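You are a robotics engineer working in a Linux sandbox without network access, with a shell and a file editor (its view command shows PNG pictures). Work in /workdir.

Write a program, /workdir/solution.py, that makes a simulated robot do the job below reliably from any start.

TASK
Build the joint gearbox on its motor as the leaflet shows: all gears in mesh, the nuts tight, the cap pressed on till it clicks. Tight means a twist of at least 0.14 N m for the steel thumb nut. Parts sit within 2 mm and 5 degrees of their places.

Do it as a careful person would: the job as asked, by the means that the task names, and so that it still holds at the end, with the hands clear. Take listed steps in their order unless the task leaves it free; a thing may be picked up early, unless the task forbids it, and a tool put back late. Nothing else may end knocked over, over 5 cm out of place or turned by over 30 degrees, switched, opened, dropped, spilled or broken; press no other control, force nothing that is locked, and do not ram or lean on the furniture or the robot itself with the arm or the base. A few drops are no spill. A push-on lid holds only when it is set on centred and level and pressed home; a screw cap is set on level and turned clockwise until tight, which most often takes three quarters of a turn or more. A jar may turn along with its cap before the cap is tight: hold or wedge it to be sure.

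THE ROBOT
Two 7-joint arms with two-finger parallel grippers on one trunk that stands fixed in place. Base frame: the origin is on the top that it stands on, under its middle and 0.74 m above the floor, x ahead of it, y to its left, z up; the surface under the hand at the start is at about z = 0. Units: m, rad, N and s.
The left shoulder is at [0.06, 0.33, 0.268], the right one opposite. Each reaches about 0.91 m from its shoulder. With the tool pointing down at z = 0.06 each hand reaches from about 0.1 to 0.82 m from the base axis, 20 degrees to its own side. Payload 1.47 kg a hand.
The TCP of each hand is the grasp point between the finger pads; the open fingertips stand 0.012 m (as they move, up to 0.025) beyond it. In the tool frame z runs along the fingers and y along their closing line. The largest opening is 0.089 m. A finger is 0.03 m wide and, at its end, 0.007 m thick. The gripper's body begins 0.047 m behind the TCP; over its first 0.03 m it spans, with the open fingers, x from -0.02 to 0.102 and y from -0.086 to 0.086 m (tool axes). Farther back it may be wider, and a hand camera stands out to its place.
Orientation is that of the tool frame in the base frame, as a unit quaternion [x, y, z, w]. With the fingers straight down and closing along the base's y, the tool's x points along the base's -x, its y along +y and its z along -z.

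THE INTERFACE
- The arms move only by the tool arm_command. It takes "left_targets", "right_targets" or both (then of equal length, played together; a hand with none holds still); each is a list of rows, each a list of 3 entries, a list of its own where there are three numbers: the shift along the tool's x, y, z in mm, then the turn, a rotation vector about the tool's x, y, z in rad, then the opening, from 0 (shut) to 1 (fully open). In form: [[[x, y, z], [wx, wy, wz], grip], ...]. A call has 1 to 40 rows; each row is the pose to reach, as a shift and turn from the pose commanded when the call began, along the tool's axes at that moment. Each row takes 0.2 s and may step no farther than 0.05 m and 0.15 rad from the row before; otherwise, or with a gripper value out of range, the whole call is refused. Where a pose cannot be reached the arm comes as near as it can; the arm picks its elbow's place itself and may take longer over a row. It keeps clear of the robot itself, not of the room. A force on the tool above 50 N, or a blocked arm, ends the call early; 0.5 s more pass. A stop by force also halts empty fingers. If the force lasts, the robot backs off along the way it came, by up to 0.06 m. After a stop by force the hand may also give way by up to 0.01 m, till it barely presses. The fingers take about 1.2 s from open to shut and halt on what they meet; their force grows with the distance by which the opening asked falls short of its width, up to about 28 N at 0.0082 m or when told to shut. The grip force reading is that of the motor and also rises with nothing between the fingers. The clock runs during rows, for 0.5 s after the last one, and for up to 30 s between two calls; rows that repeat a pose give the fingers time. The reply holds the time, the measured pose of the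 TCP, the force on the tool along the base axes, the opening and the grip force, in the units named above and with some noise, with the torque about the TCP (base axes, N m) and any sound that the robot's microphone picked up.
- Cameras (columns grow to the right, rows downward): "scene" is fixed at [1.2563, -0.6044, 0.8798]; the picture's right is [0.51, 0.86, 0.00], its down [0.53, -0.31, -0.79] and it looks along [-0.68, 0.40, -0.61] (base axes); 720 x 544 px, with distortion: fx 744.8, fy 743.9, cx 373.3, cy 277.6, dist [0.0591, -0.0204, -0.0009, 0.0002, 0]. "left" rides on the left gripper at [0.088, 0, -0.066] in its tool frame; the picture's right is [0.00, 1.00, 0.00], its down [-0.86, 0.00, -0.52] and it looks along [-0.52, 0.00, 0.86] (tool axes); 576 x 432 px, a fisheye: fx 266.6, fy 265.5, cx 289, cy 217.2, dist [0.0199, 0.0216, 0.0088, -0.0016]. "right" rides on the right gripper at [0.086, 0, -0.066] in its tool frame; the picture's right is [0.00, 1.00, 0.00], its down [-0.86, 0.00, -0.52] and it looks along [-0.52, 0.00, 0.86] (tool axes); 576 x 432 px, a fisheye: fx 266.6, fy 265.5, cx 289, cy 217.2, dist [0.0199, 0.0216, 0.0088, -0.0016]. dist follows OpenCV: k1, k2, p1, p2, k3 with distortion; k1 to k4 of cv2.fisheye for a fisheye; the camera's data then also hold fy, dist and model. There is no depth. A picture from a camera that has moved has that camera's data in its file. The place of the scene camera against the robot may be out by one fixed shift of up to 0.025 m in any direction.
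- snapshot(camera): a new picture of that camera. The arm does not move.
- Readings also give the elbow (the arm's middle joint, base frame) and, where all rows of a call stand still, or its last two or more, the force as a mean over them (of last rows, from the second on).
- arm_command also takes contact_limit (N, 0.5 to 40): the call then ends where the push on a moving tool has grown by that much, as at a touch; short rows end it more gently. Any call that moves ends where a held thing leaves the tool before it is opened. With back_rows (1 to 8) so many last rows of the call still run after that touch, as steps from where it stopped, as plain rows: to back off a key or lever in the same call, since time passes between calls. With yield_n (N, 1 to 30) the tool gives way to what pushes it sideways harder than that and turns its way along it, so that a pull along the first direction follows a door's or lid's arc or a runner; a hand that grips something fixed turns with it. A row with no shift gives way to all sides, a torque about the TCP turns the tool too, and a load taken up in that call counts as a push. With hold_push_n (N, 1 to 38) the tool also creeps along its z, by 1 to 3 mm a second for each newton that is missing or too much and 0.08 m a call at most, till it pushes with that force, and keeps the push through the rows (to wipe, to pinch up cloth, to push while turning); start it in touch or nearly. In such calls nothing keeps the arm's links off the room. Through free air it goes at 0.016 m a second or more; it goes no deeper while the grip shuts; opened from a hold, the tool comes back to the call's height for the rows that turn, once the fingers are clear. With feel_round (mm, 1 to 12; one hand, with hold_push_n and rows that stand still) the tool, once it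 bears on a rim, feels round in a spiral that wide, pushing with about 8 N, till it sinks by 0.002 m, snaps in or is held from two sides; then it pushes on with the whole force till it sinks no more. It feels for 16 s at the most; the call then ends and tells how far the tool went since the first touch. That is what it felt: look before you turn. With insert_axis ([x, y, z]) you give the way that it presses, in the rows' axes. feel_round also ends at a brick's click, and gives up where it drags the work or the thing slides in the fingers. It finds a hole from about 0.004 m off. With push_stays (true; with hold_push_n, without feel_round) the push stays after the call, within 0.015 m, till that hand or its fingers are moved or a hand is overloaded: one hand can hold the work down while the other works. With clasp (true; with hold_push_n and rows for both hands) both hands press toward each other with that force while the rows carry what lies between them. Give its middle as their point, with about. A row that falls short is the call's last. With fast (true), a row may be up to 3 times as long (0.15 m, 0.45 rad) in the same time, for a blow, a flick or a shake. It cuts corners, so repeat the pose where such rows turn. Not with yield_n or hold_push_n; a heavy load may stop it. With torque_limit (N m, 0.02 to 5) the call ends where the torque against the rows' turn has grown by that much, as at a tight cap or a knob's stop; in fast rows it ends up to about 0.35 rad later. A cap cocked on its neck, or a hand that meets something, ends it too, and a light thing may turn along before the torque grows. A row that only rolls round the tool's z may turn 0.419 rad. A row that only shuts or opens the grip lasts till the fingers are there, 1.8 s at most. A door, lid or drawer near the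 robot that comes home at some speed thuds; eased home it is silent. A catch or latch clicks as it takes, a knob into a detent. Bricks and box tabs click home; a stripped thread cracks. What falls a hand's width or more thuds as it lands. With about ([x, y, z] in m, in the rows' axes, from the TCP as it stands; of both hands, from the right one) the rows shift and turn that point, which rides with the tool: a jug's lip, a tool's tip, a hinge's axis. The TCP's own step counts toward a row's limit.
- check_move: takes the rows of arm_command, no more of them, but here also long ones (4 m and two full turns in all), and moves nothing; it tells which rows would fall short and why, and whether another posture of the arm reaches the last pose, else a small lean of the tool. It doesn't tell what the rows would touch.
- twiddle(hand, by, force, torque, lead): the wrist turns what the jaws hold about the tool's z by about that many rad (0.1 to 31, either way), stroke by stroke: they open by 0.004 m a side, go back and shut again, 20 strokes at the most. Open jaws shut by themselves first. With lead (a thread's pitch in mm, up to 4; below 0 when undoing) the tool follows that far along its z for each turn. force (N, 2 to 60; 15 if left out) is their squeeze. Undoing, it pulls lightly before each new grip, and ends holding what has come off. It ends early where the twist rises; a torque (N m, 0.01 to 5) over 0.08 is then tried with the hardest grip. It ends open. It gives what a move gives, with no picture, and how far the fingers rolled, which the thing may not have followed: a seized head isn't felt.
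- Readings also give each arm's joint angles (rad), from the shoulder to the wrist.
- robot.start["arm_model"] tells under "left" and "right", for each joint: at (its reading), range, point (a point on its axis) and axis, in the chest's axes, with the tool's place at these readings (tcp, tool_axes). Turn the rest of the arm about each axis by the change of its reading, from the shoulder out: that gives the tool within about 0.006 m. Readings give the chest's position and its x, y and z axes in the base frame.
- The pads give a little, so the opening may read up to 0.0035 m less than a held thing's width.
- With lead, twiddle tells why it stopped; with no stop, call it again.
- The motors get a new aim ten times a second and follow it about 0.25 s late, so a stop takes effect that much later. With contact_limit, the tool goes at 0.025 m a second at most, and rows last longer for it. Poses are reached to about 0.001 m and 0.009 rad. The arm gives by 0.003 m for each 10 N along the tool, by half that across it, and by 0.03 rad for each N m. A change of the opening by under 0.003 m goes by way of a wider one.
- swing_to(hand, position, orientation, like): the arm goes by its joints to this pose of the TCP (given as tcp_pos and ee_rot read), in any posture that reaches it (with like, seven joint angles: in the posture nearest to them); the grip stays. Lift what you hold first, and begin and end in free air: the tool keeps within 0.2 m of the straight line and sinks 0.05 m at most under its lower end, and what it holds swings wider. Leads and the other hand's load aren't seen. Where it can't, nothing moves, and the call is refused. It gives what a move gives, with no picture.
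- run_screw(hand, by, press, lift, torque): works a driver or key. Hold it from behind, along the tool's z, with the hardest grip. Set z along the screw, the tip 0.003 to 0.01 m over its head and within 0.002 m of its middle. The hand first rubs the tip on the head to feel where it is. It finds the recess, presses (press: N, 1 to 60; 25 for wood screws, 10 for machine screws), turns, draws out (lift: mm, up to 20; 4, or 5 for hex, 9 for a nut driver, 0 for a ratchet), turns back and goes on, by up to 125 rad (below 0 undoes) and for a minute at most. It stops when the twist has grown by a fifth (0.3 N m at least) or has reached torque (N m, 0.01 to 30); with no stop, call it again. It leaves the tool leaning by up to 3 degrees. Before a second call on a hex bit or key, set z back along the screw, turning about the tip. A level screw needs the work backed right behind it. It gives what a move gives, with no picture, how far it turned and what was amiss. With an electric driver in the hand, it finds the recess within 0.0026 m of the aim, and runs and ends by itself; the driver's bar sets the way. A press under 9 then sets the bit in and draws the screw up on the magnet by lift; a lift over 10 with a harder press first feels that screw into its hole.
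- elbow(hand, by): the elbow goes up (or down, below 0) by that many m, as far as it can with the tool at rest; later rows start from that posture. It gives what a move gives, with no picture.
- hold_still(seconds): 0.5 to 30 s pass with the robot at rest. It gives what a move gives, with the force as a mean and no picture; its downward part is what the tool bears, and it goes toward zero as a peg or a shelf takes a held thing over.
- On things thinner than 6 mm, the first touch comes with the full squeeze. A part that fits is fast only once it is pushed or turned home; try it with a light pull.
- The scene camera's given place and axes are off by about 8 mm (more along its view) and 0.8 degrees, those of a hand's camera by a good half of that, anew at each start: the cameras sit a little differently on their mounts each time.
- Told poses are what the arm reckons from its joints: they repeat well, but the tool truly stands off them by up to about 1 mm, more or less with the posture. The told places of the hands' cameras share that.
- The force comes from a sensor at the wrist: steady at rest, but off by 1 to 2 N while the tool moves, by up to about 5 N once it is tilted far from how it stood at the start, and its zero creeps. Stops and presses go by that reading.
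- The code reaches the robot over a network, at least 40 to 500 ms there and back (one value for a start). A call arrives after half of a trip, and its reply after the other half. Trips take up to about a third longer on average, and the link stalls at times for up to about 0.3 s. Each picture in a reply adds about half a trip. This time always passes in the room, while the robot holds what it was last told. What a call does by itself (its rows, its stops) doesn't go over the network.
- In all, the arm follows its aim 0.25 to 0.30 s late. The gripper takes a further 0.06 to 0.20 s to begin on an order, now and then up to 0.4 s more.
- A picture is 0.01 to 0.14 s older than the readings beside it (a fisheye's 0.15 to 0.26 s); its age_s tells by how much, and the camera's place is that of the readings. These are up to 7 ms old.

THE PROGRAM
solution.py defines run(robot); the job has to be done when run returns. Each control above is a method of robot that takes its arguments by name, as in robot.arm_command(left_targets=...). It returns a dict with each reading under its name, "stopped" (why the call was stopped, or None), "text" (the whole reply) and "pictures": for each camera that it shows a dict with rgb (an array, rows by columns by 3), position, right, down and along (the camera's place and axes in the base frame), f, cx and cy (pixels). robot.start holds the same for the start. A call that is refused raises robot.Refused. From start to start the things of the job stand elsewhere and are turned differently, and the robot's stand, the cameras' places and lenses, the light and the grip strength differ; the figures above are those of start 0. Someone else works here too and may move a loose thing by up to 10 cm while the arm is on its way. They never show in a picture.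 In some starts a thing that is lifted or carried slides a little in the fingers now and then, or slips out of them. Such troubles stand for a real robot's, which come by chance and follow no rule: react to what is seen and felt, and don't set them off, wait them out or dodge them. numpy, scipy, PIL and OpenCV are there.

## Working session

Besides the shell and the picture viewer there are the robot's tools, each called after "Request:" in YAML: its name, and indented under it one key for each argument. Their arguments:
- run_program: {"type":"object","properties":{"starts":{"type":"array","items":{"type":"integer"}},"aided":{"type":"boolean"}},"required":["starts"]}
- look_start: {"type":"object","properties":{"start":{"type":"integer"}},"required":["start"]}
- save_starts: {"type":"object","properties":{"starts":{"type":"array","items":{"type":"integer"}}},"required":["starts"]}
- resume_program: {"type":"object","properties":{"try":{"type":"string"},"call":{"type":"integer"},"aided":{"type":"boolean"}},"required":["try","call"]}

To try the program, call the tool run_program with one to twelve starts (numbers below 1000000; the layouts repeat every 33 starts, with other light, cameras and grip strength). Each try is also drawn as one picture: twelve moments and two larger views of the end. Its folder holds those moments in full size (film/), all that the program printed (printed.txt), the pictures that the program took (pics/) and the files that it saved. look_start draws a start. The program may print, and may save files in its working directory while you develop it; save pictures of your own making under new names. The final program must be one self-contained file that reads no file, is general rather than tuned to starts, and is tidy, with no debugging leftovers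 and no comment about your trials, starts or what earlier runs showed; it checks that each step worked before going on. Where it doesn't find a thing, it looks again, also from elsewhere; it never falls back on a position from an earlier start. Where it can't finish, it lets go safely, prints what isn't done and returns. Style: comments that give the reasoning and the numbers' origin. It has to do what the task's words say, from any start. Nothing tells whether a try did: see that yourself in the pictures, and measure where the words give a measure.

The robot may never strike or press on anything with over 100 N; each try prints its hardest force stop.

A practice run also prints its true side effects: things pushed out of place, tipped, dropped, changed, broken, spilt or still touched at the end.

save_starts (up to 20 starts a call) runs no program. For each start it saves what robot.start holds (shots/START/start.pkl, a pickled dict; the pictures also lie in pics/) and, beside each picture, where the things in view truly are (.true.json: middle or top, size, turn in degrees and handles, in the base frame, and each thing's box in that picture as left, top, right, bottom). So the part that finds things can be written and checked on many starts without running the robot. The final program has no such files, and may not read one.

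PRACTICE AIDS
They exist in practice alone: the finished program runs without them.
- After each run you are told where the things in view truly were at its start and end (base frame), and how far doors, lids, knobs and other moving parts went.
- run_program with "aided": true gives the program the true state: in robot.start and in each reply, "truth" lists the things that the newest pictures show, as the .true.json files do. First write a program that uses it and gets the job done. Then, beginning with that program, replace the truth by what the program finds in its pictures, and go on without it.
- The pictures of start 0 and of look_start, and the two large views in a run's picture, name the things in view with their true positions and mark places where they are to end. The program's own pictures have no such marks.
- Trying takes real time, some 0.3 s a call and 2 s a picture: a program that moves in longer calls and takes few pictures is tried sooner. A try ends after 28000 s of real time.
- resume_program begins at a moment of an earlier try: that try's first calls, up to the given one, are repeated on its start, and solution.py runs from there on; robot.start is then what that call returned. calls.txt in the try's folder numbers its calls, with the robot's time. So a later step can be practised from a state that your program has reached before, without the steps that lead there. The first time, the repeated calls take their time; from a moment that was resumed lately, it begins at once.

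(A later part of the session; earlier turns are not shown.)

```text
t832    < twiddle the twist at the wrist rose to the torque asked for  
t832 twiddle [0.8 0.1] 3.76 the twist at the wrist rose to the torque asked for 5.55 38.54
t836 inspect thumb nut [ 0.6 -0.6  1.1] 0.00 [0. 0.] 0.39
t840 measured right thumb nut [ 365.9 -382.9    0. ] 0.00 0.86 lean 0.00
t849 grip thumb nut 21.20 [ 0.4 -0.2 -0.3]
t850 gripped [ 0.3 -0.   0. ] 0.00 0.93
t852 fit room 9.59
t857 motor [ 0.3 -0.   0. ] -0.10 0.47
t857 hold [ 0.  -0.  -0.1] spin 0.00 tilt [ 0.1 -0.1] 0.87
t857 fit room 9.53
t864 hold [0. 0. 0.] spin 0.00 tilt [0. 0.] 0.89
t864 nut high 5.56 [ 0.5 -0.1  5.6]
t907 twiddle [-0.8 -0.2] 1.91  11.00 11.00
t956 twiddle [-1.  -0.5] 2.36  11.00 21.99
t999 twiddle [-0.9 -0.7] 2.81  11.00 32.99
t1035    < twiddle the twist at the wrist rose to the torque asked for  
t1035 twiddle [-0.8 -0.4] 2.96 the twist at the wrist rose to the torque asked for 4.75 37.99
t1040 inspect thumb nut [ 0.  -0.2  0.3] 0.00 [0. 0.] 0.55
t1046 measured right shaft cap [ 496.8 -446.     0. ] 0.00 0.79 lean 0.00
t1054 grip shaft cap 18.00 [ 0.1 -0.3  0.4]
t1056 gripped [ 0.3 -0.   0. ] 0.00 0.84
t1058 fit room 3.78
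t1062 motor [ 0.1 -0.2  0. ] 0.08 0.49
t1062 hold [-0.   0.   0.3] spin 0.00 tilt [-0.  -0.1] 0.70
t1062 fit room 3.78
t1068 cap high 0.82
t1070    < arm_command  snap 
t1070 cap [ 0.3  0.1 -0.3] snap
The gearbox is built.
t1081 END built 10 real 1627 s pics 71

start 2: the program ran to its end; ended at 532 s after 294 calls; force stops 0; side effects: none; picture: runs/022_start2/film.png
truly, at the start (base frame, m): ring gear middle [0.314, 0.032, 0.009], turned -88.0 degrees; planet gear middle [0.321, -0.094, 0.012], turned 77.0 degrees; planet gear middle [0.547, 0.17, 0.012], turned 149.0 degrees; planet gear middle [0.159, -0.144, 0.012], turned -163.0 degrees; sun gear middle [0.387, -0.252, 0.012], turned -102.0 degrees; carrier plate middle [0.761, -0.042, 0.017], turned 18.0 degrees; steel thumb nut middle [0.532, -0.168, 0.007], turned 165.0 degrees; steel thumb nut middle [0.589, -0.091, 0.007], turned -87.0 degrees; steel thumb nut middle [0.647, 0.122, 0.007], turned -171.0 degrees; shaft cap middle [0.881, 0.142, 0.011], turned -164.0 degrees; joint motor middle [0.53, 0.03, 0.047], turned 0.0 degrees; gearbox leaflet middle [0.624, 0.322, 0.133], turned 3.0 degrees; round wooden block middle [0.763, -0.048, 0.007], turned -84.0 degrees
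truly, at the end (base frame, m): ring gear middle [0.53, 0.03, 0.061], turned 65.0 degrees; planet gear middle [0.501, 0.013, 0.064], turned 42.0 degrees; planet gear middle [0.559, 0.013, 0.064], turned -101.0 degrees; planet gear middle [0.53, 0.064, 0.064], turned 19.0 degrees; sun gear middle [0.53, 0.03, 0.064], turned -91.0 degrees; carrier plate middle [0.571, -0.005, 0.072], turned -46.0 degrees; steel thumb nut middle [0.532, -0.168, 0.007], turned 165.0 degrees; steel thumb nut middle [0.589, -0.091, 0.007], turned -87.0 degrees; steel thumb nut middle [0.647, 0.122, 0.007], turned -171.0 degrees; shaft cap middle [0.881, 0.142, 0.011], turned -164.0 degrees; round wooden block middle [0.763, -0.048, 0.007], turned -84.0 degrees; joint motor middle [0.53, 0.03, 0.047], turned 0.0 degrees
0
t165 grip planet gear 18.90 [0.4 0.  0.6]
t166 gripped [0. 0. 0.] -0.47 0.49
t169 fit room 3.88
t174 motor [ 0.1 -0.   0. ] 0.07 0.52
t174 hold [ 0.  -0.  -0.1] spin 0.38 tilt [ 0.1 -0.2] 0.35
t174 fit room 3.82
t182 high -0.01 [-0.1  0.1 -0. ]
t187 inspect planet gear [-0.1  0.1 -0.8] -6.13 [0. 0.] 0.44
t187 ring 4.55
t194 measured left planet gear [547.4 169.2   0. ] 4.94 0.66 lean 0.00
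t204 grip planet gear 18.30 [-0.3  0.1  1. ]
t205 gripped [0. 0. 0.] -0.66 0.47
t208 fit room 2.46
t215 motor [-0.2  0.1  0. ] -0.01 0.52
t215 hold [0. 0. 0.] spin -0.89 tilt [-0.1 -0. ] 0.45
t215 fit room 2.65
t223 high 0.30 [-0.1 -0.1  0.3]
t228 inspect planet gear [ 0.1  0.2 -0.4] -4.25 [0. 0.] 0.41
t228 ring -3.77
t233 measured left planet gear [ 159.1 -144.5    0. ] 5.00 0.65 lean 0.00
t243 grip planet gear 18.30 [ 0.2 -0.2 -0.4]
t244 gripped [0.2 0.  0. ] -0.52 0.47
t247 fit room 2.15
t253 motor [-0.2 -0.7  0. ] -0.35 0.51
t253 hold [ 0.  -0.  -0.4] spin -0.47 tilt [0.2 0.2] 0.33
t253 fit room 2.05
t261 high 0.61 [ 0.1 -0.1  0.6]
t267 inspect planet gear [0.  0.  0.6] -4.25 [0. 0.] 0.36
t267 ring -3.57
t274 measured left sun gear [ 386.5 -252.3    0. ] -11.56 0.48 lean 0.00
t283 grip sun gear 18.00 [-0.3 -0.  -0.3]
t284 gripped [-0.3 -0.   0. ] -0.35 0.57
t287 fit room 1.47
t293 motor [-0.1 -0.2  0. ] -0.54 0.46
t293 hold [-0.  -0.  -0.3] spin -0.47 tilt [-0.1  0.2] 0.52
t293 fit room 1.40
t302 high 0.11 [-0.4 -0.   0.1]
t307 inspect sun gear [-0.3  0.1 -0.2] -1.17 [0. 0.] 0.21
t314 measured right carrier plate [762.8 -47.5  14. ] -12.19 0.99 lean -0.35
t324 grip carrier plate 20.10 [ 0.3 -0.1  0.1]
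t325 gripped [-0.1  0.  -0.1] 0.00 0.82
t351 measured right carrier plate [ 471.7 -269.1    0. ] 179.67 0.69 lean 0.00
t361 grip carrier plate 64.80 [-0.1 -0.5  0.1]
t362 gripped [0.2 0.  0. ] 0.00 0.60
t365 fit room 5.26
t371    < swing_to stopped (right hand): the held thing left the tool; the commanded pose is now th  
Trying again: the right arm did not finish a swing: stopped (right hand): the held thing left the tool; the commanded pose is now the measured one
t371 TROUBLE the right arm did not finish a swing: stopped (right hand): the held thing left the tool; the commanded pose is now the measured one
Trying again: the carrier plate slipped out of the fingers
t373 TROUBLE the carrier plate slipped out of the fingers
Stopped, as no carrier plate was found. Not fitted: carrier plate, thumb nut, thumb nut, thumb nut, shaft cap.
t531 END built 5 real 732 s pics 64

start 4: the program ran to its end; ended at 1154 s after 430 calls; force stops 0; side effects: none; picture: runs/022_start4/film.png
truly, at the start (base frame, m): ring gear middle [0.259, 0.108, 0.009], turned 162.0 degrees; planet gear middle [0.196, -0.13, 0.012], turned 101.0 degrees; planet gear middle [0.134, 0.062, 0.012], turned -64.0 degrees; planet gear middle [0.309, -0.097, 0.012], turned 101.0 degrees; sun gear middle [0.412, -0.216, 0.012], turned 157.0 degrees; carrier plate middle [0.762, 0.056, 0.017], turned 37.0 degrees; steel thumb nut middle [0.507, -0.143, 0.007], turned 142.0 degrees; steel thumb nut middle [0.614, -0.136, 0.007], turned -109.0 degrees; steel thumb nut middle [0.767, -0.132, 0.007], turned 169.0 degrees; shaft cap middle [0.671, -0.087, 0.011], turned -133.0 degrees; joint motor middle [0.53, 0.03, 0.047], turned 0.0 degrees; gearbox leaflet middle [0.6,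 0.286, 0.133], turned 0.0 degrees
truly, at the end (base frame, m): ring gear middle [0.53, 0.03, 0.061], turned -32.0 degrees; planet gear middle [0.559, 0.012, 0.064], turned -84.0 degrees; planet gear middle [0.53, 0.063, 0.064], turned -109.0 degrees; planet gear middle [0.501, 0.013, 0.064], turned 35.0 degrees; sun gear middle [0.53, 0.03, 0.064], turned 159.0 degrees; carrier plate middle [0.529, 0.036, 0.079], turned 180.0 degrees; steel thumb nut middle [0.501, 0.013, 0.088], turned 122.0 degrees; steel thumb nut middle [0.559, 0.013, 0.088], turned -101.0 degrees; steel thumb nut middle [0.53, 0.063, 0.088], turned 66.0 degrees; shaft cap middle [0.53, 0.03, 0.093], turned -118.0 degrees; joint motor middle [0.53, 0.03, 0.047], turned 0.0 degrees; gearbox leaflet middle [0.6, 0.286, 0.133], turned 0.0 degrees; round wooden block middle [0.766, 0.051, 0.007], turned -65.0 degrees

t501 hold [-0.   0.  -0.1] spin 0.00 tilt [-0.1  0.1] 0.93
t501 nut high 5.69 [ 0.3 -0.   5.6]
t544 twiddle [0.  0.8] 0.51  11.00 11.00
t585 twiddle [0.1 0.3] 3.36  11.00 21.99
t634 twiddle [0.5 1.1] 4.01  11.00 32.99
t670    < twiddle the twist at the wrist rose to the torque asked for  
t670 twiddle [-0.1  0.5] 3.16 the twist at the wrist rose to the torque asked for 4.96 37.99
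t674 inspect thumb nut [1.7 0.9 0.6] 0.00 [0. 0.] 0.42
t682 measured right thumb nut [ 507.3 -143.5    0. ] 0.00 0.93 lean 0.00
t690 grip thumb nut 21.20 [-0.6  0.  -0.5]
t691 gripped [ 0.3  0.  -0. ] 0.00 0.97
t694 fit room 9.39
t698 motor [-0.3 -0.5  0. ] 0.09 0.45
t698 hold [-0.  -0.  -0.1] spin 0.00 tilt [0.1 0.2] 0.89
t698 fit room 9.27
t706 hold [ 0. -0.  0.] spin 0.00 tilt [-0.3 -0.2] 0.91
t706 nut high 5.80 [ 0.4 -0.2  5.8]
t750 twiddle [0.3 0.2] 1.41  11.00 11.00
t799 twiddle [ 0.8 -0.1] 3.16  11.00 21.99
t840 twiddle [ 0.3 -0.3] 3.71  11.00 32.99
t875    < twiddle the twist at the wrist rose to the torque asked for  
t875 twiddle [ 0.4 -0.2] 2.96 the twist at the wrist rose to the torque asked for 4.68 37.99
t880 inspect thumb nut [ 0.3  0.  -1.1] 0.00 [0. 0.] 0.73
t885 measured right thumb nut [ 766.7 -131.9    0. ] 0.00 0.93 lean -0.35
t894 grip thumb nut 21.20 [ 0.2 -0.1  0.1]
t895 gripped [ 0.2 -0.   0.1] 0.00 0.95
t914 measured right thumb nut [ 499.8 -210.2    0. ] -89.93 0.91 lean 0.00
t923 grip thumb nut 20.90 [-0.3 -0.2 -0.2]
t924 gripped [0. 0. 0.] 0.00 0.93
t926 fit room 9.64
t931 motor [-0.3 -0.3  0. ] -0.04 0.43
t931 hold [0.  0.  1.9] spin 0.00 tilt [-0.1  0. ] 0.69
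t931 fit room 9.95
t938 hold [0.  0.  0.2] spin 0.00 tilt [-0.2  0.1] 0.74
t938 nut high 5.01 [ 0.  -0.   5.2]
t989 twiddle [-0.2 -0.4] 0.41  11.00 11.00
t1030 twiddle [-0.2 -0.1] 4.06  11.00 21.99
t1080 twiddle [-0.3 -0.5] 2.31  11.00 32.99
t1107    < twiddle the twist at the wrist rose to the torque asked for  
t1107 twiddle [-0.3 -0.4] 3.96 the twist at the wrist rose to the torque asked for 4.71 37.99
t1112 inspect thumb nut [-0.1 -0.2 -0.8] 0.00 [0. 0.] 0.55
t1117 measured right shaft cap [671.1 -87.1   0. ] 0.00 0.88 lean 0.00
t1128 grip shaft cap 18.00 [ 0.   0.1 -0. ]
t1129 gripped [ 0.3  0.  -0. ] 0.00 0.95
t1132 fit room 3.47
t1135 motor [-0.2 -0.3  0. ] -0.21 0.48
t1135 hold [-0.  -0.  -0.1] spin 0.00 tilt [-0.1 -0.1] 0.63
t1135 fit room 3.47
t1140 cap high 0.96
t1142    < arm_command  snap 
t1142 cap [ 0.2 -0.5 -0.1] snap
The gearbox is built.
t1154 END built 10 real 1699 s pics 75

start 5: the program ran to its end; ended at 311 s after 210 calls; force stops 0; side effects: none; picture: runs/022_start5/film.png
truly, at the start (base frame, m): ring gear middle [0.364, 0.43, 0.009], turned -22.0 degrees; planet gear middle [0.179, 0.282, 0.012], turned -138.0 degrees; planet gear middle [0.239, 0.432, 0.012], turned 122.0 degrees; planet gear middle [0.325, 0.556, 0.012], turned 7.0 degrees; sun gear middle [0.239, 0.543, 0.012], turned -115.0 degrees; carrier plate middle [0.434, 0.03, 0.017], turned -95.0 degrees; steel thumb nut middle [0.218, 0.1, 0.007], turned 3.0 degrees; steel thumb nut middle [0.236, 0.213, 0.007], turned 34.0 degrees; steel thumb nut middle [0.252, -0.066, 0.007], turned 101.0 degrees; shaft cap middle [0.335, 0.052, 0.011], turned 14.0 degrees; round wooden block middle [0.427, 0.03, 0.007], turned 163.0 degrees; joint motor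 middle [0.38, 0.22, 0.047], turned -90.0 degrees; gearbox leaflet middle [0.662, 0.11, 0.133], turned -76.0 degrees
truly, at the end (base frame, m): ring gear middle [0.38, 0.22, 0.061], turned 59.0 degrees; planet gear middle [0.179, 0.282, 0.012], turned -138.0 degrees; planet gear middle [0.46, 0.383, 0.012], turned -79.0 degrees; planet gear middle [0.414, 0.22, 0.064], turned -2.0 degrees; sun gear middle [0.239, 0.543, 0.012], turned -115.0 degrees; carrier plate middle [0.434, 0.03, 0.017], turned -95.0 degrees; steel thumb nut middle [0.218, 0.1, 0.007], turned 3.0 degrees; steel thumb nut middle [0.236, 0.213, 0.007], turned 34.0 degrees; steel thumb nut middle [0.252, -0.066, 0.007], turned 101.0 degrees; shaft cap middle [0.335, 0.052, 0.011], turned 14.0 degrees; joint motor middle [0.38, 0.22, 0.047], turned -90.0 degrees; gearbox leaflet middle [0.662, 0.11, 0.133], turned -76.0 degrees; round wooden block middle [0.427, 0.03, 0.007], turned 163.0 degrees
anet gear 18.90 [ 0.4 -0.   0. ]
t145 gripped [-0.3  0.  -0.1] 0.28 0.69
t162 measured left planet gear [468.4 520.2   0. ] -90.06 0.68 lean 0.00
t169 grip planet gear 18.30 [0.2 0.1 0. ]
t170 gripped [-0.2 -0.   0. ] 0.56 0.53
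t173 fit room 2.72
t176    < swing_to stopped (left hand): the held thing left the tool; the commanded pose is now the thud 
Trying again: the planet gear slipped out of the fingers
t176 TROUBLE the planet gear slipped out of the fingers
t180    TILTED 27 planet gear [0.456, 0.381, 0.012] 180
t195 measured left planet gear [325.1 556.1   0. ] 6.75 0.67 lean 0.00
t203 grip planet gear 18.00 [0.1 0.6 0.4]
t204 gripped [0.1 0.  0. ] 0.47 0.56
t206 fit room 2.98
t212 motor [-0.3  0.   0. ] -0.15 0.51
t212 hold [ 0.   0.  -0.1] spin -0.23 tilt [ 0. -0.] 0.41
t212 fit room 3.03
t220 high 0.19 [ 0.5 -0.1  0.2]
t224 inspect planet gear [-0.   0.1 -0.4] -2.31 [0. 0.] 0.29
t224 ring -0.65
t228 measured left planet gear [450.9 378.3   0. ] -6.50 0.42 lean 0.00
Trying again: the fingers met something beside the planet gear
t234 TROUBLE the fingers met something beside the planet gear
t240 measured left planet gear [452.4 377.7   0. ] -6.56 0.43 lean 0.00
Trying again: the fingers met something beside the planet gear
t246 TROUBLE the fingers met something beside the planet gear
t252 measured left planet gear [453.2 378.3   0. ] -6.63 0.42 lean 0.00
Trying again: the fingers met something beside the planet gear
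t257 TROUBLE the fingers met something beside the planet gear
t263 measured left planet gear [454.2 378.5   0. ] -6.44 0.41 lean 0.00
Trying again: the fingers met something beside the planet gear
t269 TROUBLE the fingers met something beside the planet gear
t275 measured left planet gear [454.6 378.7   0. ] -6.63 0.41 lean 0.00
Trying again: the fingers met something beside the planet gear
t280 TROUBLE the fingers met something beside the planet gear
t286 measured left planet gear [455.1 378.9   0. ] -6.94 0.41 lean 0.00
Trying again: the fingers met something beside the planet gear
t292 TROUBLE the fingers met something beside the planet gear
t298 measured left planet gear [455.8 379.8   0. ] -6.81 0.42 lean 0.00
Trying again: the fingers met something beside the planet gear
t304 TROUBLE the fingers met something beside the planet gear
Stopped, as the fingers met something beside the planet gear. Not fitted: planet gear, planet gear, sun gear, carrier plate, thumb nut, thumb nut, thumb nut, shaft cap.
t311 END built 2 real 463 s pics 41

start 9: the program ran to its end; ended at 1003 s after 376 calls; force stops 0; side effects: none; picture: runs/022_start9/film.png
truly, at the start (base frame, m): ring gear middle [0.353, 0.038, 0.009], turned 180.0 degrees; planet gear middle [0.312, -0.179, 0.012], turned 139.0 degrees; planet gear middle [0.615, -0.126, 0.012], turned 87.0 degrees; planet gear middle [0.174, 0.029, 0.012], turned 16.0 degrees; sun gear middle [0.447, -0.129, 0.012], turned 70.0 degrees; carrier plate middle [0.746, 0.074, 0.017], turned 46.0 degrees; steel thumb nut middle [0.671, -0.116, 0.007], turned -43.0 degrees; steel thumb nut middle [0.766, -0.07, 0.007], turned -178.0 degrees; steel thumb nut middle [0.553, -0.111, 0.007], turned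 40.0 degrees; shaft cap middle [0.714, -0.183, 0.011], turned -88.0 degrees; joint motor middle [0.53, 0.03, 0.047], turned 0.0 degrees; gearbox leaflet middle [0.603, 0.273, 0.133], turned 2.0 degrees
truly, at the end (base frame, m): ring gear middle [0.53, 0.03, 0.061], turned -15.0 degrees; planet gear middle [0.501, 0.013, 0.064], turned 82.0 degrees; planet gear middle [0.559, 0.013, 0.064], turned 12.0 degrees; planet gear middle [0.53, 0.063, 0.064], turned -61.0 degrees; sun gear middle [0.53, 0.03, 0.064], turned 69.0 degrees; carrier plate middle [0.524, 0.026, 0.079], turned 120.0 degrees; steel thumb nut middle [0.53, 0.064, 0.088], turned -18.0 degrees; steel thumb nut middle [0.559, 0.013, 0.088], turned 105.0 degrees; steel thumb nut middle [0.501, 0.013, 0.088], turned 32.0 degrees; shaft cap middle [0.53, 0.03, 0.093], turned -43.0 degrees; joint motor middle [0.53, 0.03, 0.047], turned 0.0 degrees; gearbox leaflet middle [0.603, 0.273, 0.133], turned 2.0 degrees; round wooden block middle [0.751, 0.069, 0.007], turned -56.0 degrees
] 0.87
t363 fit room 9.18
t370 hold [0.  0.  0.2] spin 0.00 tilt [-0.1 -0.1] 0.90
t370 nut high 5.53 [ 0.  -0.1  5.7]
t412 twiddle [0.7 0. ] 0.71  11.00 11.00
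t454 twiddle [0.3 0. ] 2.56  11.00 21.99
t502 twiddle [0.6 0.4] 3.71  11.00 32.99
t531    < twiddle the twist at the wrist rose to the torque asked for  
t531 twiddle [0.6 0. ] 3.36 the twist at the wrist rose to the torque asked for 4.70 37.99
t534 inspect thumb nut [ 0.5 -1.8  0.5] 0.00 [0. 0.] 0.43
t541 measured right thumb nut [765.6 -69.6   0. ] 0.00 0.94 lean -0.35
t550 grip thumb nut 20.40 [0.3 0.2 0.1]
t551 gripped [0.1 0.  0.1] 0.00 0.94
t568 measured right thumb nut [ 470.6 -150.7    0. ] -90.30 0.93 lean 0.00
t576 grip thumb nut 21.10 [-0.1  0.2  0.2]
t577 gripped [-0.4 -0.  -0. ] 0.00 0.96
t579 fit room 5.82
t583 motor [0.1 0.7 0. ] -0.18 0.53
t583 hold [ 0.  -0.  -0.1] spin 0.00 tilt [ 0.  -0.2] 0.82
t583 fit room 5.78
t589 hold [-0.  -0.  -0.1] spin 0.00 tilt [ 0.1 -0.1] 0.86
t589 nut high 5.79 [-0.1  0.1  5.7]
t640 twiddle [ 0.5 -0.3] 1.01  11.00 11.00
t681 twiddle [-0.1  0. ] 2.86  11.00 21.99
t731 twiddle [-0.5  0. ] 2.31  11.00 32.99
t759    < twiddle the twist at the wrist rose to the torque asked for  
t759 twiddle [ 0.2 -0.5] 4.26 the twist at the wrist rose to the torque asked for 5.15 38.14
t763 inspect thumb nut [-0.1 -0.1  0.4] 0.00 [0. 0.] 0.55
t767 measured right thumb nut [ 665.7 -202.8    0. ] 0.00 0.92 lean 0.00
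t775 grip thumb nut 21.10 [ 0.4 -0.3  0.4]
t776 gripped [-0.4  0.  -0. ] 0.00 0.94
t778 fit room 9.98
t781 motor [-0.3 -0.4  0. ] 0.06 0.42
t781 hold [ 0.   0.  -0.3] spin 0.00 tilt [ 0.1 -0.1] 0.70
t781 fit room 9.96
t788 hold [0.  0.  0.2] spin 0.00 tilt [ 0.1 -0.1] 0.73
t788 nut high 5.66 [-0.1  0.   5.9]
t838 twiddle [0.  0.4] 0.01  11.00 11.00
t878 twiddle [0.2 1.2] 3.76  11.00 21.99
t927 twiddle [0.1 0.6] 2.11  11.00 32.99
t963    < twiddle the twist at the wrist rose to the torque asked for  
t963 twiddle [0.  0.6] 3.96 the twist at the wrist rose to the torque asked for 5.27 38.26
t967 inspect thumb nut [-0.1  0.1 -0.1] 0.00 [0. 0.] 0.36
t970 measured right shaft cap [ 713.9 -182.4    0. ] 0.00 0.90 lean 0.00
t979 grip shaft cap 18.10 [-1.2 -0.8 -0. ]
t980 gripped [0. 0. 0.] 0.00 0.91
t983 fit room 2.45
t986 motor [ 0.1 -0.   0. ] 0.04 0.47
t986 hold [-0.   0.   0.1] spin 0.00 tilt [ 0.2 -0. ] 0.81
t986 fit room 2.45
t990 cap high 1.08
t993    < arm_command  snap 
t993 cap [ 0.   0.3 -0.2] snap
The gearbox is built.
t1002 END built 10 real 1553 s pics 66

start 21: the program ran to its end; ended at 87 s after 75 calls; force stops 0; side effects: none; picture: runs/022_start21/film.png
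truly, at the start (base frame, m): ring gear middle [0.666, 0.202, 0.009], turned -32.0 degrees; planet gear middle [0.57, -0.017, 0.012], turned -47.0 degrees; planet gear middle [0.792, 0.108, 0.012], turned -178.0 degrees; planet gear middle [0.394, -0.17, 0.012], turned 68.0 degrees; sun gear middle [0.642, -0.002, 0.012], turned 160.0 degrees; carrier plate middle [0.142, -0.128, 0.017], turned -161.0 degrees; steel thumb nut middle [0.439, 0.094, 0.007], turned -157.0 degrees; steel thumb nut middle [0.149, -0.03, 0.007], turned -137.0 degrees; steel thumb nut middle [0.502, 0.005, 0.007], turned -40.0 degrees; shaft cap middle [0.394, 0.13, 0.011], turned 47.0 degrees; gearbox leaflet middle [0.423, -0.333, 0.133], turned -176.0 degrees; joint motor middle [0.37, -0.03, 0.047], turned -180.0 degrees; round wooden block middle [0.14, -0.121, 0.007], turned 97.0 degrees
truly, at the end (base frame, m): ring gear middle [0.666, 0.202, 0.009], turned -32.0 degrees; planet gear middle [0.57, -0.017, 0.012], turned -47.0 degrees; planet gear middle [0.792, 0.108, 0.012], turned -178.0 degrees; planet gear middle [0.394, -0.17, 0.012], turned 68.0 degrees; sun gear middle [0.642, -0.002, 0.012], turned 160.0 degrees; carrier plate middle [0.142, -0.128, 0.017], turned -161.0 degrees; steel thumb nut middle [0.439, 0.094, 0.007], turned -157.0 degrees; steel thumb nut middle [0.149, -0.03, 0.007], turned -137.0 degrees; steel thumb nut middle [0.502, 0.005, 0.007], turned -40.0 degrees; shaft cap middle [0.394, 0.13, 0.011], turned 47.0 degrees; joint motor middle [0.37, -0.03, 0.047], turned -180.0 degrees; gearbox leaflet middle [0.423, -0.333, 0.133], turned -176.0 degrees; round wooden block middle [0.14, -0.121, 0.007], turned 97.0 degrees
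t20 calibrated left [-0.5  0.5 -3.3 -0.4 -0.   0.1] [370.  -29.7   0. ] 0.17 0.27
Trying again: the robot refused a move: it found no way there; nothing moved
t28 TROUBLE the robot refused a move: it found no way there; nothing moved
t47 calibrated left [-0.7  0.5 -3.3  0.2  0.5  0.5] [369.9 -29.8   0. ] 0.15 0.24
Trying again: the robot refused a move: it found no way there; nothing moved
t56 TROUBLE the robot refused a move: it found no way there; nothing moved
t77 calibrated left [-0.7  0.3 -3.3 -1.   0.8  0.6] [369.8 -29.8   0. ] 0.13 0.31
Trying again: the robot refused a move: it found no way there; nothing moved
t85 TROUBLE the robot refused a move: it found no way there; nothing moved
Stopped, as the robot refused a move: it found no way there; nothing moved. Not fitted: ring gear, planet gear, planet gear, planet gear, sun gear, carrier plate, thumb nut, thumb nut, thumb nut, shaft cap.
t87 END built 0 real 138 s pics 18

start 27: the program ran to its end; ended at 1084 s after 384 calls; force stops 0; side effects: none; picture: runs/022_start27/film.png
truly, at the start (base frame, m): ring gear middle [0.218, 0.085, 0.009], turned -153.0 degrees; planet gear middle [0.359, -0.128, 0.012], turned 176.0 degrees; planet gear middle [0.187, -0.067, 0.012], turned 8.0 degrees; planet gear middle [0.4, -0.237, 0.012], turned 61.0 degrees; sun gear middle [0.096, -0.182, 0.012], turned -75.0 degrees; carrier plate middle [0.634, -0.018, 0.017], turned 42.0 degrees; steel thumb nut middle [0.711, -0.167, 0.007], turned -120.0 degrees; steel thumb nut middle [0.432, 0.142, 0.007], turned -25.0 degrees; steel thumb nut middle [0.506, -0.11, 0.007], turned -150.0 degrees; shaft cap middle [0.546, 0.005, 0.011], turned 20.0 degrees; gearbox leaflet middle [0.432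, 0.321, 0.133], turned -11.0 degrees; joint motor middle [0.43, 0.03, 0.047], turned 0.0 degrees; round wooden block middle [0.639, -0.024, 0.007], turned -60.0 degrees
truly, at the end (base frame, m): ring gear middle [0.43, 0.03, 0.061], turned 170.0 degrees; planet gear middle [0.431, 0.064, 0.064], turned -21.0 degrees; planet gear middle [0.459, 0.013, 0.064], turned 52.0 degrees; planet gear middle [0.4, 0.013, 0.064], turned 173.0 degrees; sun gear middle [0.43, 0.03, 0.064], turned 107.0 degrees; carrier plate middle [0.424, 0.027, 0.079], turned 119.0 degrees; steel thumb nut middle [0.459, 0.013, 0.088], turned -112.0 degrees; steel thumb nut middle [0.43, 0.064, 0.088], turned -74.0 degrees; steel thumb nut middle [0.401, 0.013, 0.088], turned -159.0 degrees; shaft cap middle [0.43, 0.03, 0.093], turned 4.0 degrees; joint motor middle [0.43, 0.03, 0.047], turned 0.0 degrees; round wooden block middle [0.639, -0.023, 0.007], turned -60.0 degrees; gearbox leaflet middle [0.432, 0.321, 0.133], turned -11.0 degrees
ped [-0.3  0.  -0. ] 0.00 0.95
t458 fit room 9.57
t462 motor [-0.8 -0.9  0. ] -0.40 0.52
t462 hold [ 0.   0.  -0.1] spin 0.00 tilt [ 0.  -0.2] 0.85
t462 fit room 9.51
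t468 hold [ 0.   0.  -0.3] spin 0.00 tilt [ 0.1 -0.1] 0.83
t468 nut high 5.74 [-0.8 -0.1  5.5]
t512 twiddle [0.3 0.3] 1.21  11.00 11.00
t552 twiddle [-0.1  0.4] 3.86  11.00 21.99
t603 twiddle [-0.1 -0.4] 4.11  11.00 32.99
t632    < twiddle the twist at the wrist rose to the torque asked for  
t632 twiddle [ 0.3 -0.2] 4.16 the twist at the wrist rose to the torque asked for 5.24 38.22
t636 inspect thumb nut [-0.3 -0.  -0.8] 0.00 [0. 0.] 0.61
t643 measured right thumb nut [ 710.8 -167.5    0. ] 0.00 0.94 lean 0.00
t653 grip thumb nut 21.20 [0.2 0.1 1.1]
t654 gripped [-0.2  0.  -0. ] 0.00 0.96
t657 fit room 5.81
t660 motor [0.2 0.7 0. ] -0.24 0.50
t660 hold [0. 0. 0.] spin 0.00 tilt [ 0.2 -0. ] 0.89
t660 fit room 5.81
t667 hold [ 0.   0.  -0.1] spin 0.00 tilt [-0.2  0.3] 0.86
t667 nut high 5.63 [0.1 0.1 5.5]
t718 twiddle [0.4 0.5] 0.61  11.00 11.00
t760 twiddle [0.  0.3] 3.26  11.00 21.99
t809 twiddle [-0.2  0.7] 2.31  11.00 32.99
t838    < twiddle the twist at the wrist rose to the torque asked for  
t838 twiddle [-0.1  0.3] 4.26 the twist at the wrist rose to the torque asked for 4.89 37.99
t842 inspect thumb nut [-0.3 -0.5  0.5] 0.00 [0. 0.] 0.36
t848 measured right thumb nut [ 506.6 -111.     0. ] 0.00 0.94 lean 0.00
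t856 grip thumb nut 21.20 [-0.6 -0.3 -0.1]
t857 gripped [-0.3 -0.  -0. ] 0.00 0.97
t860 fit room 3.34
t864 motor [ 0.4 -0.   0. ] -0.23 0.37
t864 hold [ 0.  -0.   0.1] spin 0.00 tilt [0.1 0.2] 0.94
t864 fit room 3.40
t870 hold [-0.   0.   0.1] spin 0.00 tilt [-0.2 -0.1] 0.93
t870 nut high 5.51 [-0.5 -0.3  5.6]
t921 twiddle [0.3 1.2] 2.21  11.00 11.00
t963 twiddle [0.3 0.4] 3.46  11.00 21.99
t1012 twiddle [0.9 1.4] 3.51  11.00 32.99
t1041    < twiddle the twist at the wrist rose to the torque asked for  
t1041 twiddle [-0.1  1.4] 3.76 the twist at the wrist rose to the torque asked for 4.71 37.99
t1045 inspect thumb nut [ 0.3  0.3 -0.4] 0.00 [0. 0.] 0.53
t1051 measured right shaft cap [546.6   5.1   0. ] 0.00 0.89 lean 0.00
t1059 grip shaft cap 18.00 [-0.1  0.6 -0. ]
t1060 gripped [0. 0. 0.] 0.00 0.96
t1063 fit room 3.39
t1066 motor [-0.1  0.1  0. ] -0.52 0.47
t1066 hold [-0.   0.   0.1] spin 0.00 tilt [-0.1 -0.2] 0.65
t1066 fit room 3.40
t1071 cap high 0.98
t1074    < arm_command  snap 
t1074 cap [-0.1 -0.7  0.1] snap
The gearbox is built.
t1084 END built 10 real 1731 s pics 70

start 29: the program ran to its end; ended at 547 s after 283 calls; force stops 0; side effects: none; picture: runs/022_start29/film.png
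truly, at the start (base frame, m): ring gear middle [0.224, -0.023, 0.009], turned 154.0 degrees; planet gear middle [0.368, 0.052, 0.012], turned -34.0 degrees; planet gear middle [0.646, -0.089, 0.012], turned -124.0 degrees; planet gear middle [0.339, 0.131, 0.012], turned 54.0 degrees; sun gear middle [0.309, -0.261, 0.012], turned 15.0 degrees; carrier plate middle [0.746, 0.043, 0.017], turned -20.0 degrees; steel thumb nut middle [0.646, 0.027, 0.007], turned 41.0 degrees; steel thumb nut middle [0.824, 0.206, 0.007], turned 121.0 degrees; steel thumb nut middle [0.602, -0.184, 0.007], turned 171.0 degrees; shaft cap middle [0.835, 0.076, 0.011], turned -37.0 degrees; joint motor middle [0.53, 0.03, 0.047], turned 0.0 degrees; gearbox leaflet middle [0.522, 0.31, 0.133], turned -7.0 degrees
truly, at the end (base frame, m): ring gear middle [0.53, 0.031, 0.061], turned -41.0 degrees; planet gear middle [0.559, 0.013, 0.064], turned -82.0 degrees; planet gear middle [0.501, 0.013, 0.064], turned 11.0 degrees; planet gear middle [0.53, 0.064, 0.064], turned -180.0 degrees; sun gear middle [0.558, -0.178, 0.014], turned -22.0 degrees; carrier plate middle [0.746, 0.043, 0.017], turned -20.0 degrees; steel thumb nut middle [0.646, 0.027, 0.007], turned 41.0 degrees; steel thumb nut middle [0.824, 0.206, 0.007], turned 121.0 degrees; steel thumb nut middle [0.602, -0.184, 0.007], turned 171.0 degrees; shaft cap middle [0.835, 0.076, 0.011], turned -37.0 degrees; round wooden block middle [0.743, 0.037, 0.007], turned -122.0 degrees; joint motor middle [0.53, 0.03, 0.047], turned 0.0 degrees; gearbox leaflet middle [0.521, 0.315, 0.133], turned -7.0 degrees
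ld [0.1 0.8 0.3] spin 0.05 tilt [-0.3  0.4] 0.71
t119 fit room 11.85
t127 hold [ 0.9 -0.4 -0.2] spin 0.07 tilt [ 1.9 -1.4] 0.48
t127 high 1.59 [ 1.9 -1.4] [ 0.4 -0.5  1.1]
t133 hold [-0.7  0.2  0.5] spin 0.14 tilt [0.2 0.3] 0.54
t133 high -0.35 [0.2 0.3] [-0.3 -1.4 -0.2]
t141 inspect ring gear [-0.8 -1.   0.5] 2.01 [0. 0.] 0.58
t155 inspect 3 ring gear [-0.7 -0.4 -0.1] 1.96 [-0.3  0.1] 0.56
t155 ring 1.96
t164 measured left planet gear [339.  130.6   0. ] 6.31 0.63 lean 0.00
t175 grip planet gear 18.90 [0.1 0.2 0. ]
t176 gripped [0. 0. 0.] -0.56 0.48
Trying again: the planet gear slipped out of the fingers
t179 TROUBLE the planet gear slipped out of the fingers
t216 measured right planet gear [367.4  51.9   0. ] -9.69 0.64 lean 0.00
t226 grip planet gear 18.90 [-0.4  0.  -0.4]
t228 gripped [ 0.1  0.  -0. ] 0.75 0.61
t231 fit room 4.03
t236 motor [-0.5  0.1  0. ] 0.09 0.52
t236 hold [-0.  -0.  -0.2] spin 5.53 tilt [0.1 0.1] 0.48
t236 fit room 2.76
t245 high -0.25 [-0.4 -0.2 -0.2]
t250 inspect planet gear [ 0.   0.  -0.1] 12.00 [0. 0.] 0.38
t250 ring 2.23
t257 measured right planet gear [334.7 135.2   0. ] 8.94 0.62 lean 0.00
t268 grip planet gear 18.90 [-0.  -0.1 -0.5]
t269 gripped [ 0.5 -0.  -0. ] 0.19 0.56
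t272 fit room 3.59
t279 motor [-0.6 -0.6  0. ] -0.43 0.51
t279 hold [-0.  -0.  -0.3] spin 0.05 tilt [0.1 0.1] 0.44
t279 fit room 3.58
t288 high 0.51 [-0.   0.4  0.5]
t293 inspect planet gear [-0.6  0.   0.3] -11.69 [0. 0.] 0.28
t293 ring 2.12
t301 measured right planet gear [645.5 -88.6   0. ] -4.25 0.64 lean 0.00
t311 grip planet gear 18.00 [-0.2 -0.4  0.1]
t312 gripped [0.7 0.  0. ] 0.52 0.61
t316 fit room 0.94
t322 motor [ 0.7 -0.6  0. ] -0.05 0.51
t322 hold [0.  0.  0.3] spin 0.84 tilt [ 0.  -0.1] 0.26
t322 fit room 0.79
t331 high -0.18 [-0.4  0.1 -0.2]
t336 inspect planet gear [ 0.1 -0.3 -0.5] 11.12 [0. 0.] 0.29
t336 ring 1.79
t350 measured left sun gear [ 309.3 -261.5    0. ] -14.84 0.38 lean 0.00
t360 grip sun gear 17.00 [-0.1 -0.1 -0.1]
t362 gripped [-0.2 -0.   0. ] -1.52 0.54
t365 fit room 2.33
Trying again: the sun gear slipped out of the fingers
t368 TROUBLE the sun gear slipped out of the fingers
t375    TILTED 42 sun gear [0.558, -0.178, 0.014] 122
t396 measured right sun gear [ 561.5 -181.6    0. ] 10.78 0.16 lean 0.00
t401 measured right sun gear [ 560.  -180.4    0. ] 7.50 0.15 lean 0.00
Stopped, as no sun gear was found. Not fitted: sun gear, carrier plate, thumb nut, thumb nut, thumb nut, shaft cap.
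t547 END built 4 real 691 s pics 65

start 24: the program ran to its end; ended at 565 s after 331 calls; force stops 0; side effects: none; picture: runs/022_start24/film.png
truly, at the start (base frame, m): ring gear middle [0.15, -0.023, 0.009], turned -57.0 degrees; planet gear middle [0.157, -0.183, 0.012], turned 70.0 degrees; planet gear middle [0.558, -0.148, 0.012], turned 74.0 degrees; planet gear middle [0.386, 0.018, 0.012], turned -139.0 degrees; sun gear middle [0.396, -0.114, 0.012], turned -69.0 degrees; carrier plate middle [0.765, 0.058, 0.017], turned -1.0 degrees; steel thumb nut middle [0.724, -0.166, 0.007], turned 27.0 degrees; steel thumb nut middle [0.686, 0.025, 0.007], turned 16.0 degrees; steel thumb nut middle [0.81, -0.049, 0.007], turned -149.0 degrees; shaft cap middle [0.664, -0.112, 0.011], turned -114.0 degrees; joint motor middle [0.53, 0.03, 0.047], turned 0.0 degrees; gearbox leaflet middle [0.592, 0.254, 0.133], turned -6.0 degrees
truly, at the end (base frame, m): ring gear middle [0.53, 0.03, 0.061], turned 134.0 degrees; planet gear middle [0.501, 0.013, 0.064], turned 143.0 degrees; planet gear middle [0.56, 0.013, 0.064], turned 23.0 degrees; planet gear middle [0.53, 0.064, 0.064], turned -2.0 degrees; sun gear middle [0.53, 0.03, 0.064], turned -96.0 degrees; carrier plate middle [0.458, 0.063, 0.014], turned -172.0 degrees; steel thumb nut middle [0.724, -0.166, 0.007], turned 27.0 degrees; steel thumb nut middle [0.686, 0.025, 0.007], turned 16.0 degrees; steel thumb nut middle [0.81, -0.049, 0.007], turned -149.0 degrees; shaft cap middle [0.664, -0.112, 0.011], turned -114.0 degrees; round wooden block middle [0.766, 0.05, 0.007], turned -103.0 degrees; joint motor middle [0.53, 0.03, 0.047], turned 0.0 degrees; gearbox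 leaflet middle [0.592, 0.254, 0.133], turned -6.0 degrees
 gripped [ 0.5 -0.  -0. ] 0.52 0.61
t229 fit room 2.39
t237 motor [-0.5 -0.1  0. ] 0.20 0.52
t237 hold [ 0.  -0.   0.1] spin -0.89 tilt [-0.  -0.1] 0.44
t237 fit room 2.20
t245 high -0.06 [ 0.4  0.1 -0.1]
t250 inspect planet gear [-0.  -0.3  0.1] -0.75 [0. 0.] 0.39
t250 ring -2.34
t256 measured right planet gear [385.1  19.6   0. ] 4.69 0.64 lean 0.00
t265 grip planet gear 18.90 [ 0.1 -0.2  0.5]
t266 gripped [ 0.3 -0.  -0. ] 0.23 0.56
t269 fit room 2.10
t275 motor [-0.1 -0.5  0. ] -0.30 0.48
t275 hold [ 0.  -0.   0.1] spin 0.56 tilt [ 0. -0.] 0.42
t275 fit room 2.22
t283 high -0.06 [-0.1  0.5 -0.1]
t288 inspect planet gear [-0.4 -0.  -0.4] -1.62 [0. 0.] 0.32
t288 ring -2.48
t295 measured right sun gear [ 395.8 -112.5    0. ] -8.67 0.48 lean 0.00
t304 grip sun gear 18.00 [-0.2 -0.   0.3]
t305 gripped [-0.2  0.   0. ] 0.70 0.58
t308 fit room 2.67
t314 motor [ 0.2 -0.2  0. ] -0.14 0.47
t314 hold [-0.   0.  -0.1] spin -5.04 tilt [0.1 0.1] 0.51
t314 fit room 1.58
t322 high 0.06 [-0.1 -0.1  0.1]
t326 inspect sun gear [-0.5  0.  -0.6] -7.03 [0. 0.] 0.27
t332 measured right carrier plate [764.1  53.1  14. ] -31.25 0.95 lean -0.35
t341 grip carrier plate 20.10 [ 0.6 -0.1  0.1]
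t342 gripped [0.2 0.  0.1] 0.00 0.98
t345    < arm_command stopped in row 7 (right hand): the held thing left the tool; the commanded pose   
Trying again: the carrier plate slipped out of the fingers
t345 TROUBLE the carrier plate slipped out of the fingers
t376 measured left carrier plate [761.6  46.3  14. ] -41.88 0.79 lean -0.35
t386 grip carrier plate 20.10 [-0.7  0.6  0.7]
t388 gripped [-0.4 -0.  -0.1] 0.00 0.98
t410 measured left carrier plate [350.1   1.4   0. ] -179.36 0.54 lean 0.00
t419 grip carrier plate 64.80 [0.5 0.1 0.4]
t421 gripped [ 0.2 -0.   0. ] 0.00 0.51
t423 fit room 5.50
t427    < swing_to stopped (left hand): the held thing left the tool; the commanded pose is now the  
Trying again: the left arm did not finish a swing: stopped (left hand): the held thing left the tool; the commanded pose is now the measured one
t427 TROUBLE the left arm did not finish a swing: stopped (left hand): the held thing left the tool; the commanded pose is now the measured one
Trying again: the carrier plate slipped out of the fingers
t428 TROUBLE the carrier plate slipped out of the fingers
t433    TILTED 50 carrier plate [0.458, 0.063, 0.014] 13
Stopped, as no carrier plate was found. Not fitted: carrier plate, thumb nut, thumb nut, thumb nut, shaft cap.
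t564 END built 5 real 732 s pics 70

start 11: the program ran to its end; ended at 980 s after 355 calls; force stops 0; side effects: none; picture: runs/022_start11/film.png
truly, at the start (base frame, m): ring gear middle [0.199, 0.154, 0.009], turned 48.0 degrees; planet gear middle [0.29, 0.462, 0.012], turned -73.0 degrees; planet gear middle [0.461, 0.439, 0.012], turned 12.0 degrees; planet gear middle [0.28, 0.32, 0.012], turned 2.0 degrees; sun gear middle [0.272, 0.383, 0.012], turned 81.0 degrees; carrier plate middle [0.386, -0.122, 0.017], turned -61.0 degrees; steel thumb nut middle [0.131, -0.139, 0.007], turned 176.0 degrees; steel thumb nut middle [0.525, -0.261, 0.007], turned 157.0 degrees; steel thumb nut middle [0.362, -0.024, 0.007], turned -93.0 degrees; shaft cap middle [0.442, -0.031, 0.011], turned -104.0 degrees; gearbox leaflet middle [0.61, 0.026, 0.133], turned -81.0 degrees; joint motor middle [0.38, 0.12, 0.047], turned -90.0 degrees; round wooden block middle [0.38, -0.125, 0.007], turned -163.0 degrees
truly, at the end (base frame, m): ring gear middle [0.38, 0.12, 0.061], turned 112.0 degrees; planet gear middle [0.363, 0.091, 0.064], turned 74.0 degrees; planet gear middle [0.414, 0.12, 0.064], turned 0.0 degrees; planet gear middle [0.363, 0.149, 0.064], turned 48.0 degrees; sun gear middle [0.379, 0.12, 0.064], turned -32.0 degrees; carrier plate middle [0.386, 0.121, 0.079], turned -90.0 degrees; steel thumb nut middle [0.363, 0.091, 0.088], turned 172.0 degrees; steel thumb nut middle [0.363, 0.149, 0.088], turned -167.0 degrees; steel thumb nut middle [0.414, 0.12, 0.088], turned -97.0 degrees; shaft cap middle [0.38, 0.12, 0.093], turned -88.0 degrees; joint motor middle [0.38, 0.12, 0.047], turned -90.0 degrees; gearbox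 leaflet middle [0.61, 0.026, 0.133], turned -81.0 degrees; round wooden block middle [0.38, -0.125, 0.007], turned -163.0 degrees
-0.3 -0.2  0. ]
t351 gripped [-0.2 -0.   0. ] 0.00 0.93
t353 fit room 5.38
t356 motor [-0.6 -0.4  0. ] 0.34 0.44
t356 hold [-0.  -0.  -0.2] spin 0.00 tilt [0.1 0.1] 0.85
t356 fit room 5.29
t363 hold [-0. -0. -0.] spin 0.00 tilt [0.1 0.1] 0.81
t363 nut high 5.95 [0.3 0.  5.9]
t406 twiddle [-0.1 -0.2] 0.41  11.00 11.00
t447 twiddle [0.5 0.4] 3.56  11.00 21.99
t495 twiddle [0.4 0. ] 3.61  11.00 32.99
t531    < twiddle the twist at the wrist rose to the torque asked for  
t531 twiddle [0.5 0.2] 3.56 the twist at the wrist rose to the torque asked for 4.89 37.99
t535 inspect thumb nut [ 0.1 -0.1 -1. ] 0.00 [0. 0.] 0.53
t542 measured left thumb nut [ 131.1 -138.2    0. ] 0.00 0.94 lean 0.00
t550 grip thumb nut 20.90 [0.7 0.6 0. ]
t551 gripped [0.2 0.  0. ] 0.00 0.97
t553 fit room 9.83
t557 motor [0.2 0.3 0. ] -0.13 0.45
t557 hold [-0.   0.   0.1] spin 0.00 tilt [-0.2  0.1] 0.85
t557 fit room 9.83
t564 hold [ 0.   0.  -0.5] spin 0.00 tilt [0.2 0.1] 0.90
t564 nut high 5.77 [ 0.1 -0.1  5.3]
t613 twiddle [-0.6 -0.1] 1.51  11.00 11.00
t654 twiddle [-0.2 -0.5] 4.26  11.00 21.99
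t702 twiddle [-0.4  0.1] 2.91  11.00 32.99
t738    < twiddle the twist at the wrist rose to the torque asked for  
t738 twiddle [-0.1 -0.6] 4.16 the twist at the wrist rose to the torque asked for 4.64 37.99
t742 inspect thumb nut [ 1.  -1.1  0.1] 0.00 [0. 0.] 0.43
t747 measured right thumb nut [ 524.7 -261.     0. ] 0.00 0.95 lean 0.00
t755 grip thumb nut 20.50 [-0.4  0.   0.2]
t756 gripped [ 0.1 -0.  -0. ] 0.00 0.97
t758 fit room 5.16
t765 motor [-0.  -0.1  0. ] -0.19 0.43
t765 hold [ 0.   0.  -0.1] spin 0.00 tilt [0.1 0. ] 0.90
t765 fit room 5.15
t771 hold [ 0.   0.  -0.2] spin 0.00 tilt [ 0.2 -0.1] 0.83
t771 nut high 5.71 [0.2 0.3 5.5]
t814 twiddle [-0.5  0.9] -0.29  11.00 11.00
t854 twiddle [0.  0.6] 2.36  11.00 21.99
t904 twiddle [0.2 0.8] 3.11  11.00 32.99
t939    < twiddle the twist at the wrist rose to the torque asked for  
t939 twiddle [0.4 1.2] 3.86 the twist at the wrist rose to the torque asked for 4.76 37.99
t943 inspect thumb nut [-0.   0.2  1.3] 0.00 [0. 0.] 0.33
t949 measured right shaft cap [441.9 -31.6   0. ] 0.00 0.91 lean 0.00
t957 grip shaft cap 18.00 [ 0.2 -0.2 -0.1]
t958 gripped [-0.2  0.   0. ] 0.00 0.97
t960 fit room 3.24
t964 motor [-0.2  0.2  0. ] -0.21 0.46
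t964 hold [0. 0. 0.] spin 0.00 tilt [-0.  -0.1] 0.72
t964 fit room 3.24
t968 cap high 0.80
t970    < arm_command  snap 
t970 cap [ 0.4  0.2 -0.1] snap
The gearbox is built.
t980 END built 10 real 1526 s pics 64
```

```bash
cd /workdir; grep -E "TROUBLE|TAKE|TILTED|inspect 3" runs/022*/printed.txt | cut -c10-170 | grep -v "met something\|no free way"; cat runs/022_start24/calls.txt | sed -n '/ 4[12][0-9]\./p' | cut -c1-200 | head -20
```

```text
start1/printed.txt:t124 inspect 3 ring gear [ 0.1  0.4 -0.2] -1.61 [-0.1  0.3] 0.64
start1/printed.txt:t355 inspect 3 sun gear [ 0.3 -0.2 -0. ] 2.03 [0. 0.] 0.20
start1/printed.txt:t414 TROUBLE what the fingers closed on was not as wide as a thumb nut
start11/printed.txt:t111 inspect 3 ring gear [-0.3  0.2 -0.2] 0.33 [0.  0.1] 0.62
start11/printed.txt:t238 TROUBLE what the fingers closed on was not as wide as a sun gear
start2/printed.txt:t147 inspect 3 ring gear [-0.4  0.1  0.1] -4.17 [-0.1  0.1] 0.61
start2/printed.txt:t371 TROUBLE the right arm did not finish a swing: stopped (right hand): the held thing left the tool; the commanded pose is now the measured 
start2/printed.txt:t373 TROUBLE the carrier plate slipped out of the fingers
start21/printed.txt:t28 TROUBLE the robot refused a move: it found no way there; nothing moved
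start21/printed.txt:t56 TROUBLE the robot refused a move: it found no way there; nothing moved
start21/printed.txt:t85 TROUBLE the robot refused a move: it found no way there; nothing moved
start24/printed.txt:t135 inspect 3 ring gear [-0.1 -0.1 -0.3] -2.52 [-0.2  0.2] 0.56
start24/printed.txt:t345 TROUBLE the carrier plate slipped out of the fingers
start24/printed.txt:t427 TROUBLE the left arm did not finish a swing: stopped (left hand): the held thing left the tool; the commanded pose is now the measured o
start24/printed.txt:t428 TROUBLE the carrier plate slipped out of the fingers
start24/printed.txt:t433    TILTED 50 carrier plate [0.458, 0.063, 0.014] 13
start27/printed.txt:t98 TROUBLE the ring gear slipped out of the fingers
start27/printed.txt:t136 TROUBLE what the fingers closed on was not as wide as a ring gear
start27/printed.txt:t202 inspect 3 ring gear [-0.4 -1.   0.3] -2.25 [0. 0.] 0.59
start29/printed.txt:t155 inspect 3 ring gear [-0.7 -0.4 -0.1] 1.96 [-0.3  0.1] 0.56
start29/printed.txt:t179 TROUBLE the planet gear slipped out of the fingers
start29/printed.txt:t368 TROUBLE the sun gear slipped out of the fingers
start29/printed.txt:t375    TILTED 42 sun gear [0.558, -0.178, 0.014] 122
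start3/printed.txt:t141 inspect 3 ring gear [-0.3 -0.5 -0. ] 2.43 [0.2 0.2] 0.57
start3/printed.txt:t159 TROUBLE what the fingers closed on was not as wide as a planet gear
start3/printed.txt:t328 TROUBLE the planet gear slipped out of the fingers
start4/printed.txt:t145 inspect 3 ring gear [-0.5 -0.3  0.2] 2.59 [-0.2  0.3] 0.60
start4/printed.txt:t246 TROUBLE what the fingers closed on was not as wide as a planet gear
start4/printed.txt:t383 TROUBLE the left arm did not finish a swing: stopped (left hand): the held thing left the tool; the commanded pose is now the measured on
start4/printed.txt:t384 TROUBLE the carrier plate slipped out of the fingers
start4/printed.txt:t391    TILTED 46 carrier plate [0.492, -0.07, 0.009] 170
start4/printed.txt:t417    TILTED 50 carrier plate [0.492, -0.07, 0.009] 171
start4/printed.txt:t435    TILTED 51 carrier plate [0.347, -0.024, 0.003] 180
start5/printed.txt:t124 inspect 3 ring gear [-0.3 -0.3  0.1] -0.63 [0.  0.3] 0.64
start5/printed.txt:t176 TROUBLE the planet gear slipped out of the fingers
start5/printed.txt:t180    TILTED 27 planet gear [0.456, 0.381, 0.012] 180
start7/printed.txt:t138 inspect 3 ring gear [-0.6  0.  -0.1] -4.53 [ 0.3 -0.1] 0.52
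start9/printed.txt:t112 inspect 3 ring gear [-0.5  0.7 -0.1] 2.50 [-0.3  0.1] 0.62
start9/printed.txt:t335 TROUBLE what the fingers closed on was not as wide as a thumb nut
241 410.1 s snapshot
242 410.8 s check_move
243 412.0 s arm_command
244 413.0 s arm_command
245 417.1 s arm_command
246 419.4 s arm_command
247 420.7 s hold_still
248 421.0 s snapshot
249 423.4 s arm_command
250 424.9 s swing_to
251 426.6 s swing_to
252 427.9 s arm_command
253 429.5 s arm_command
```

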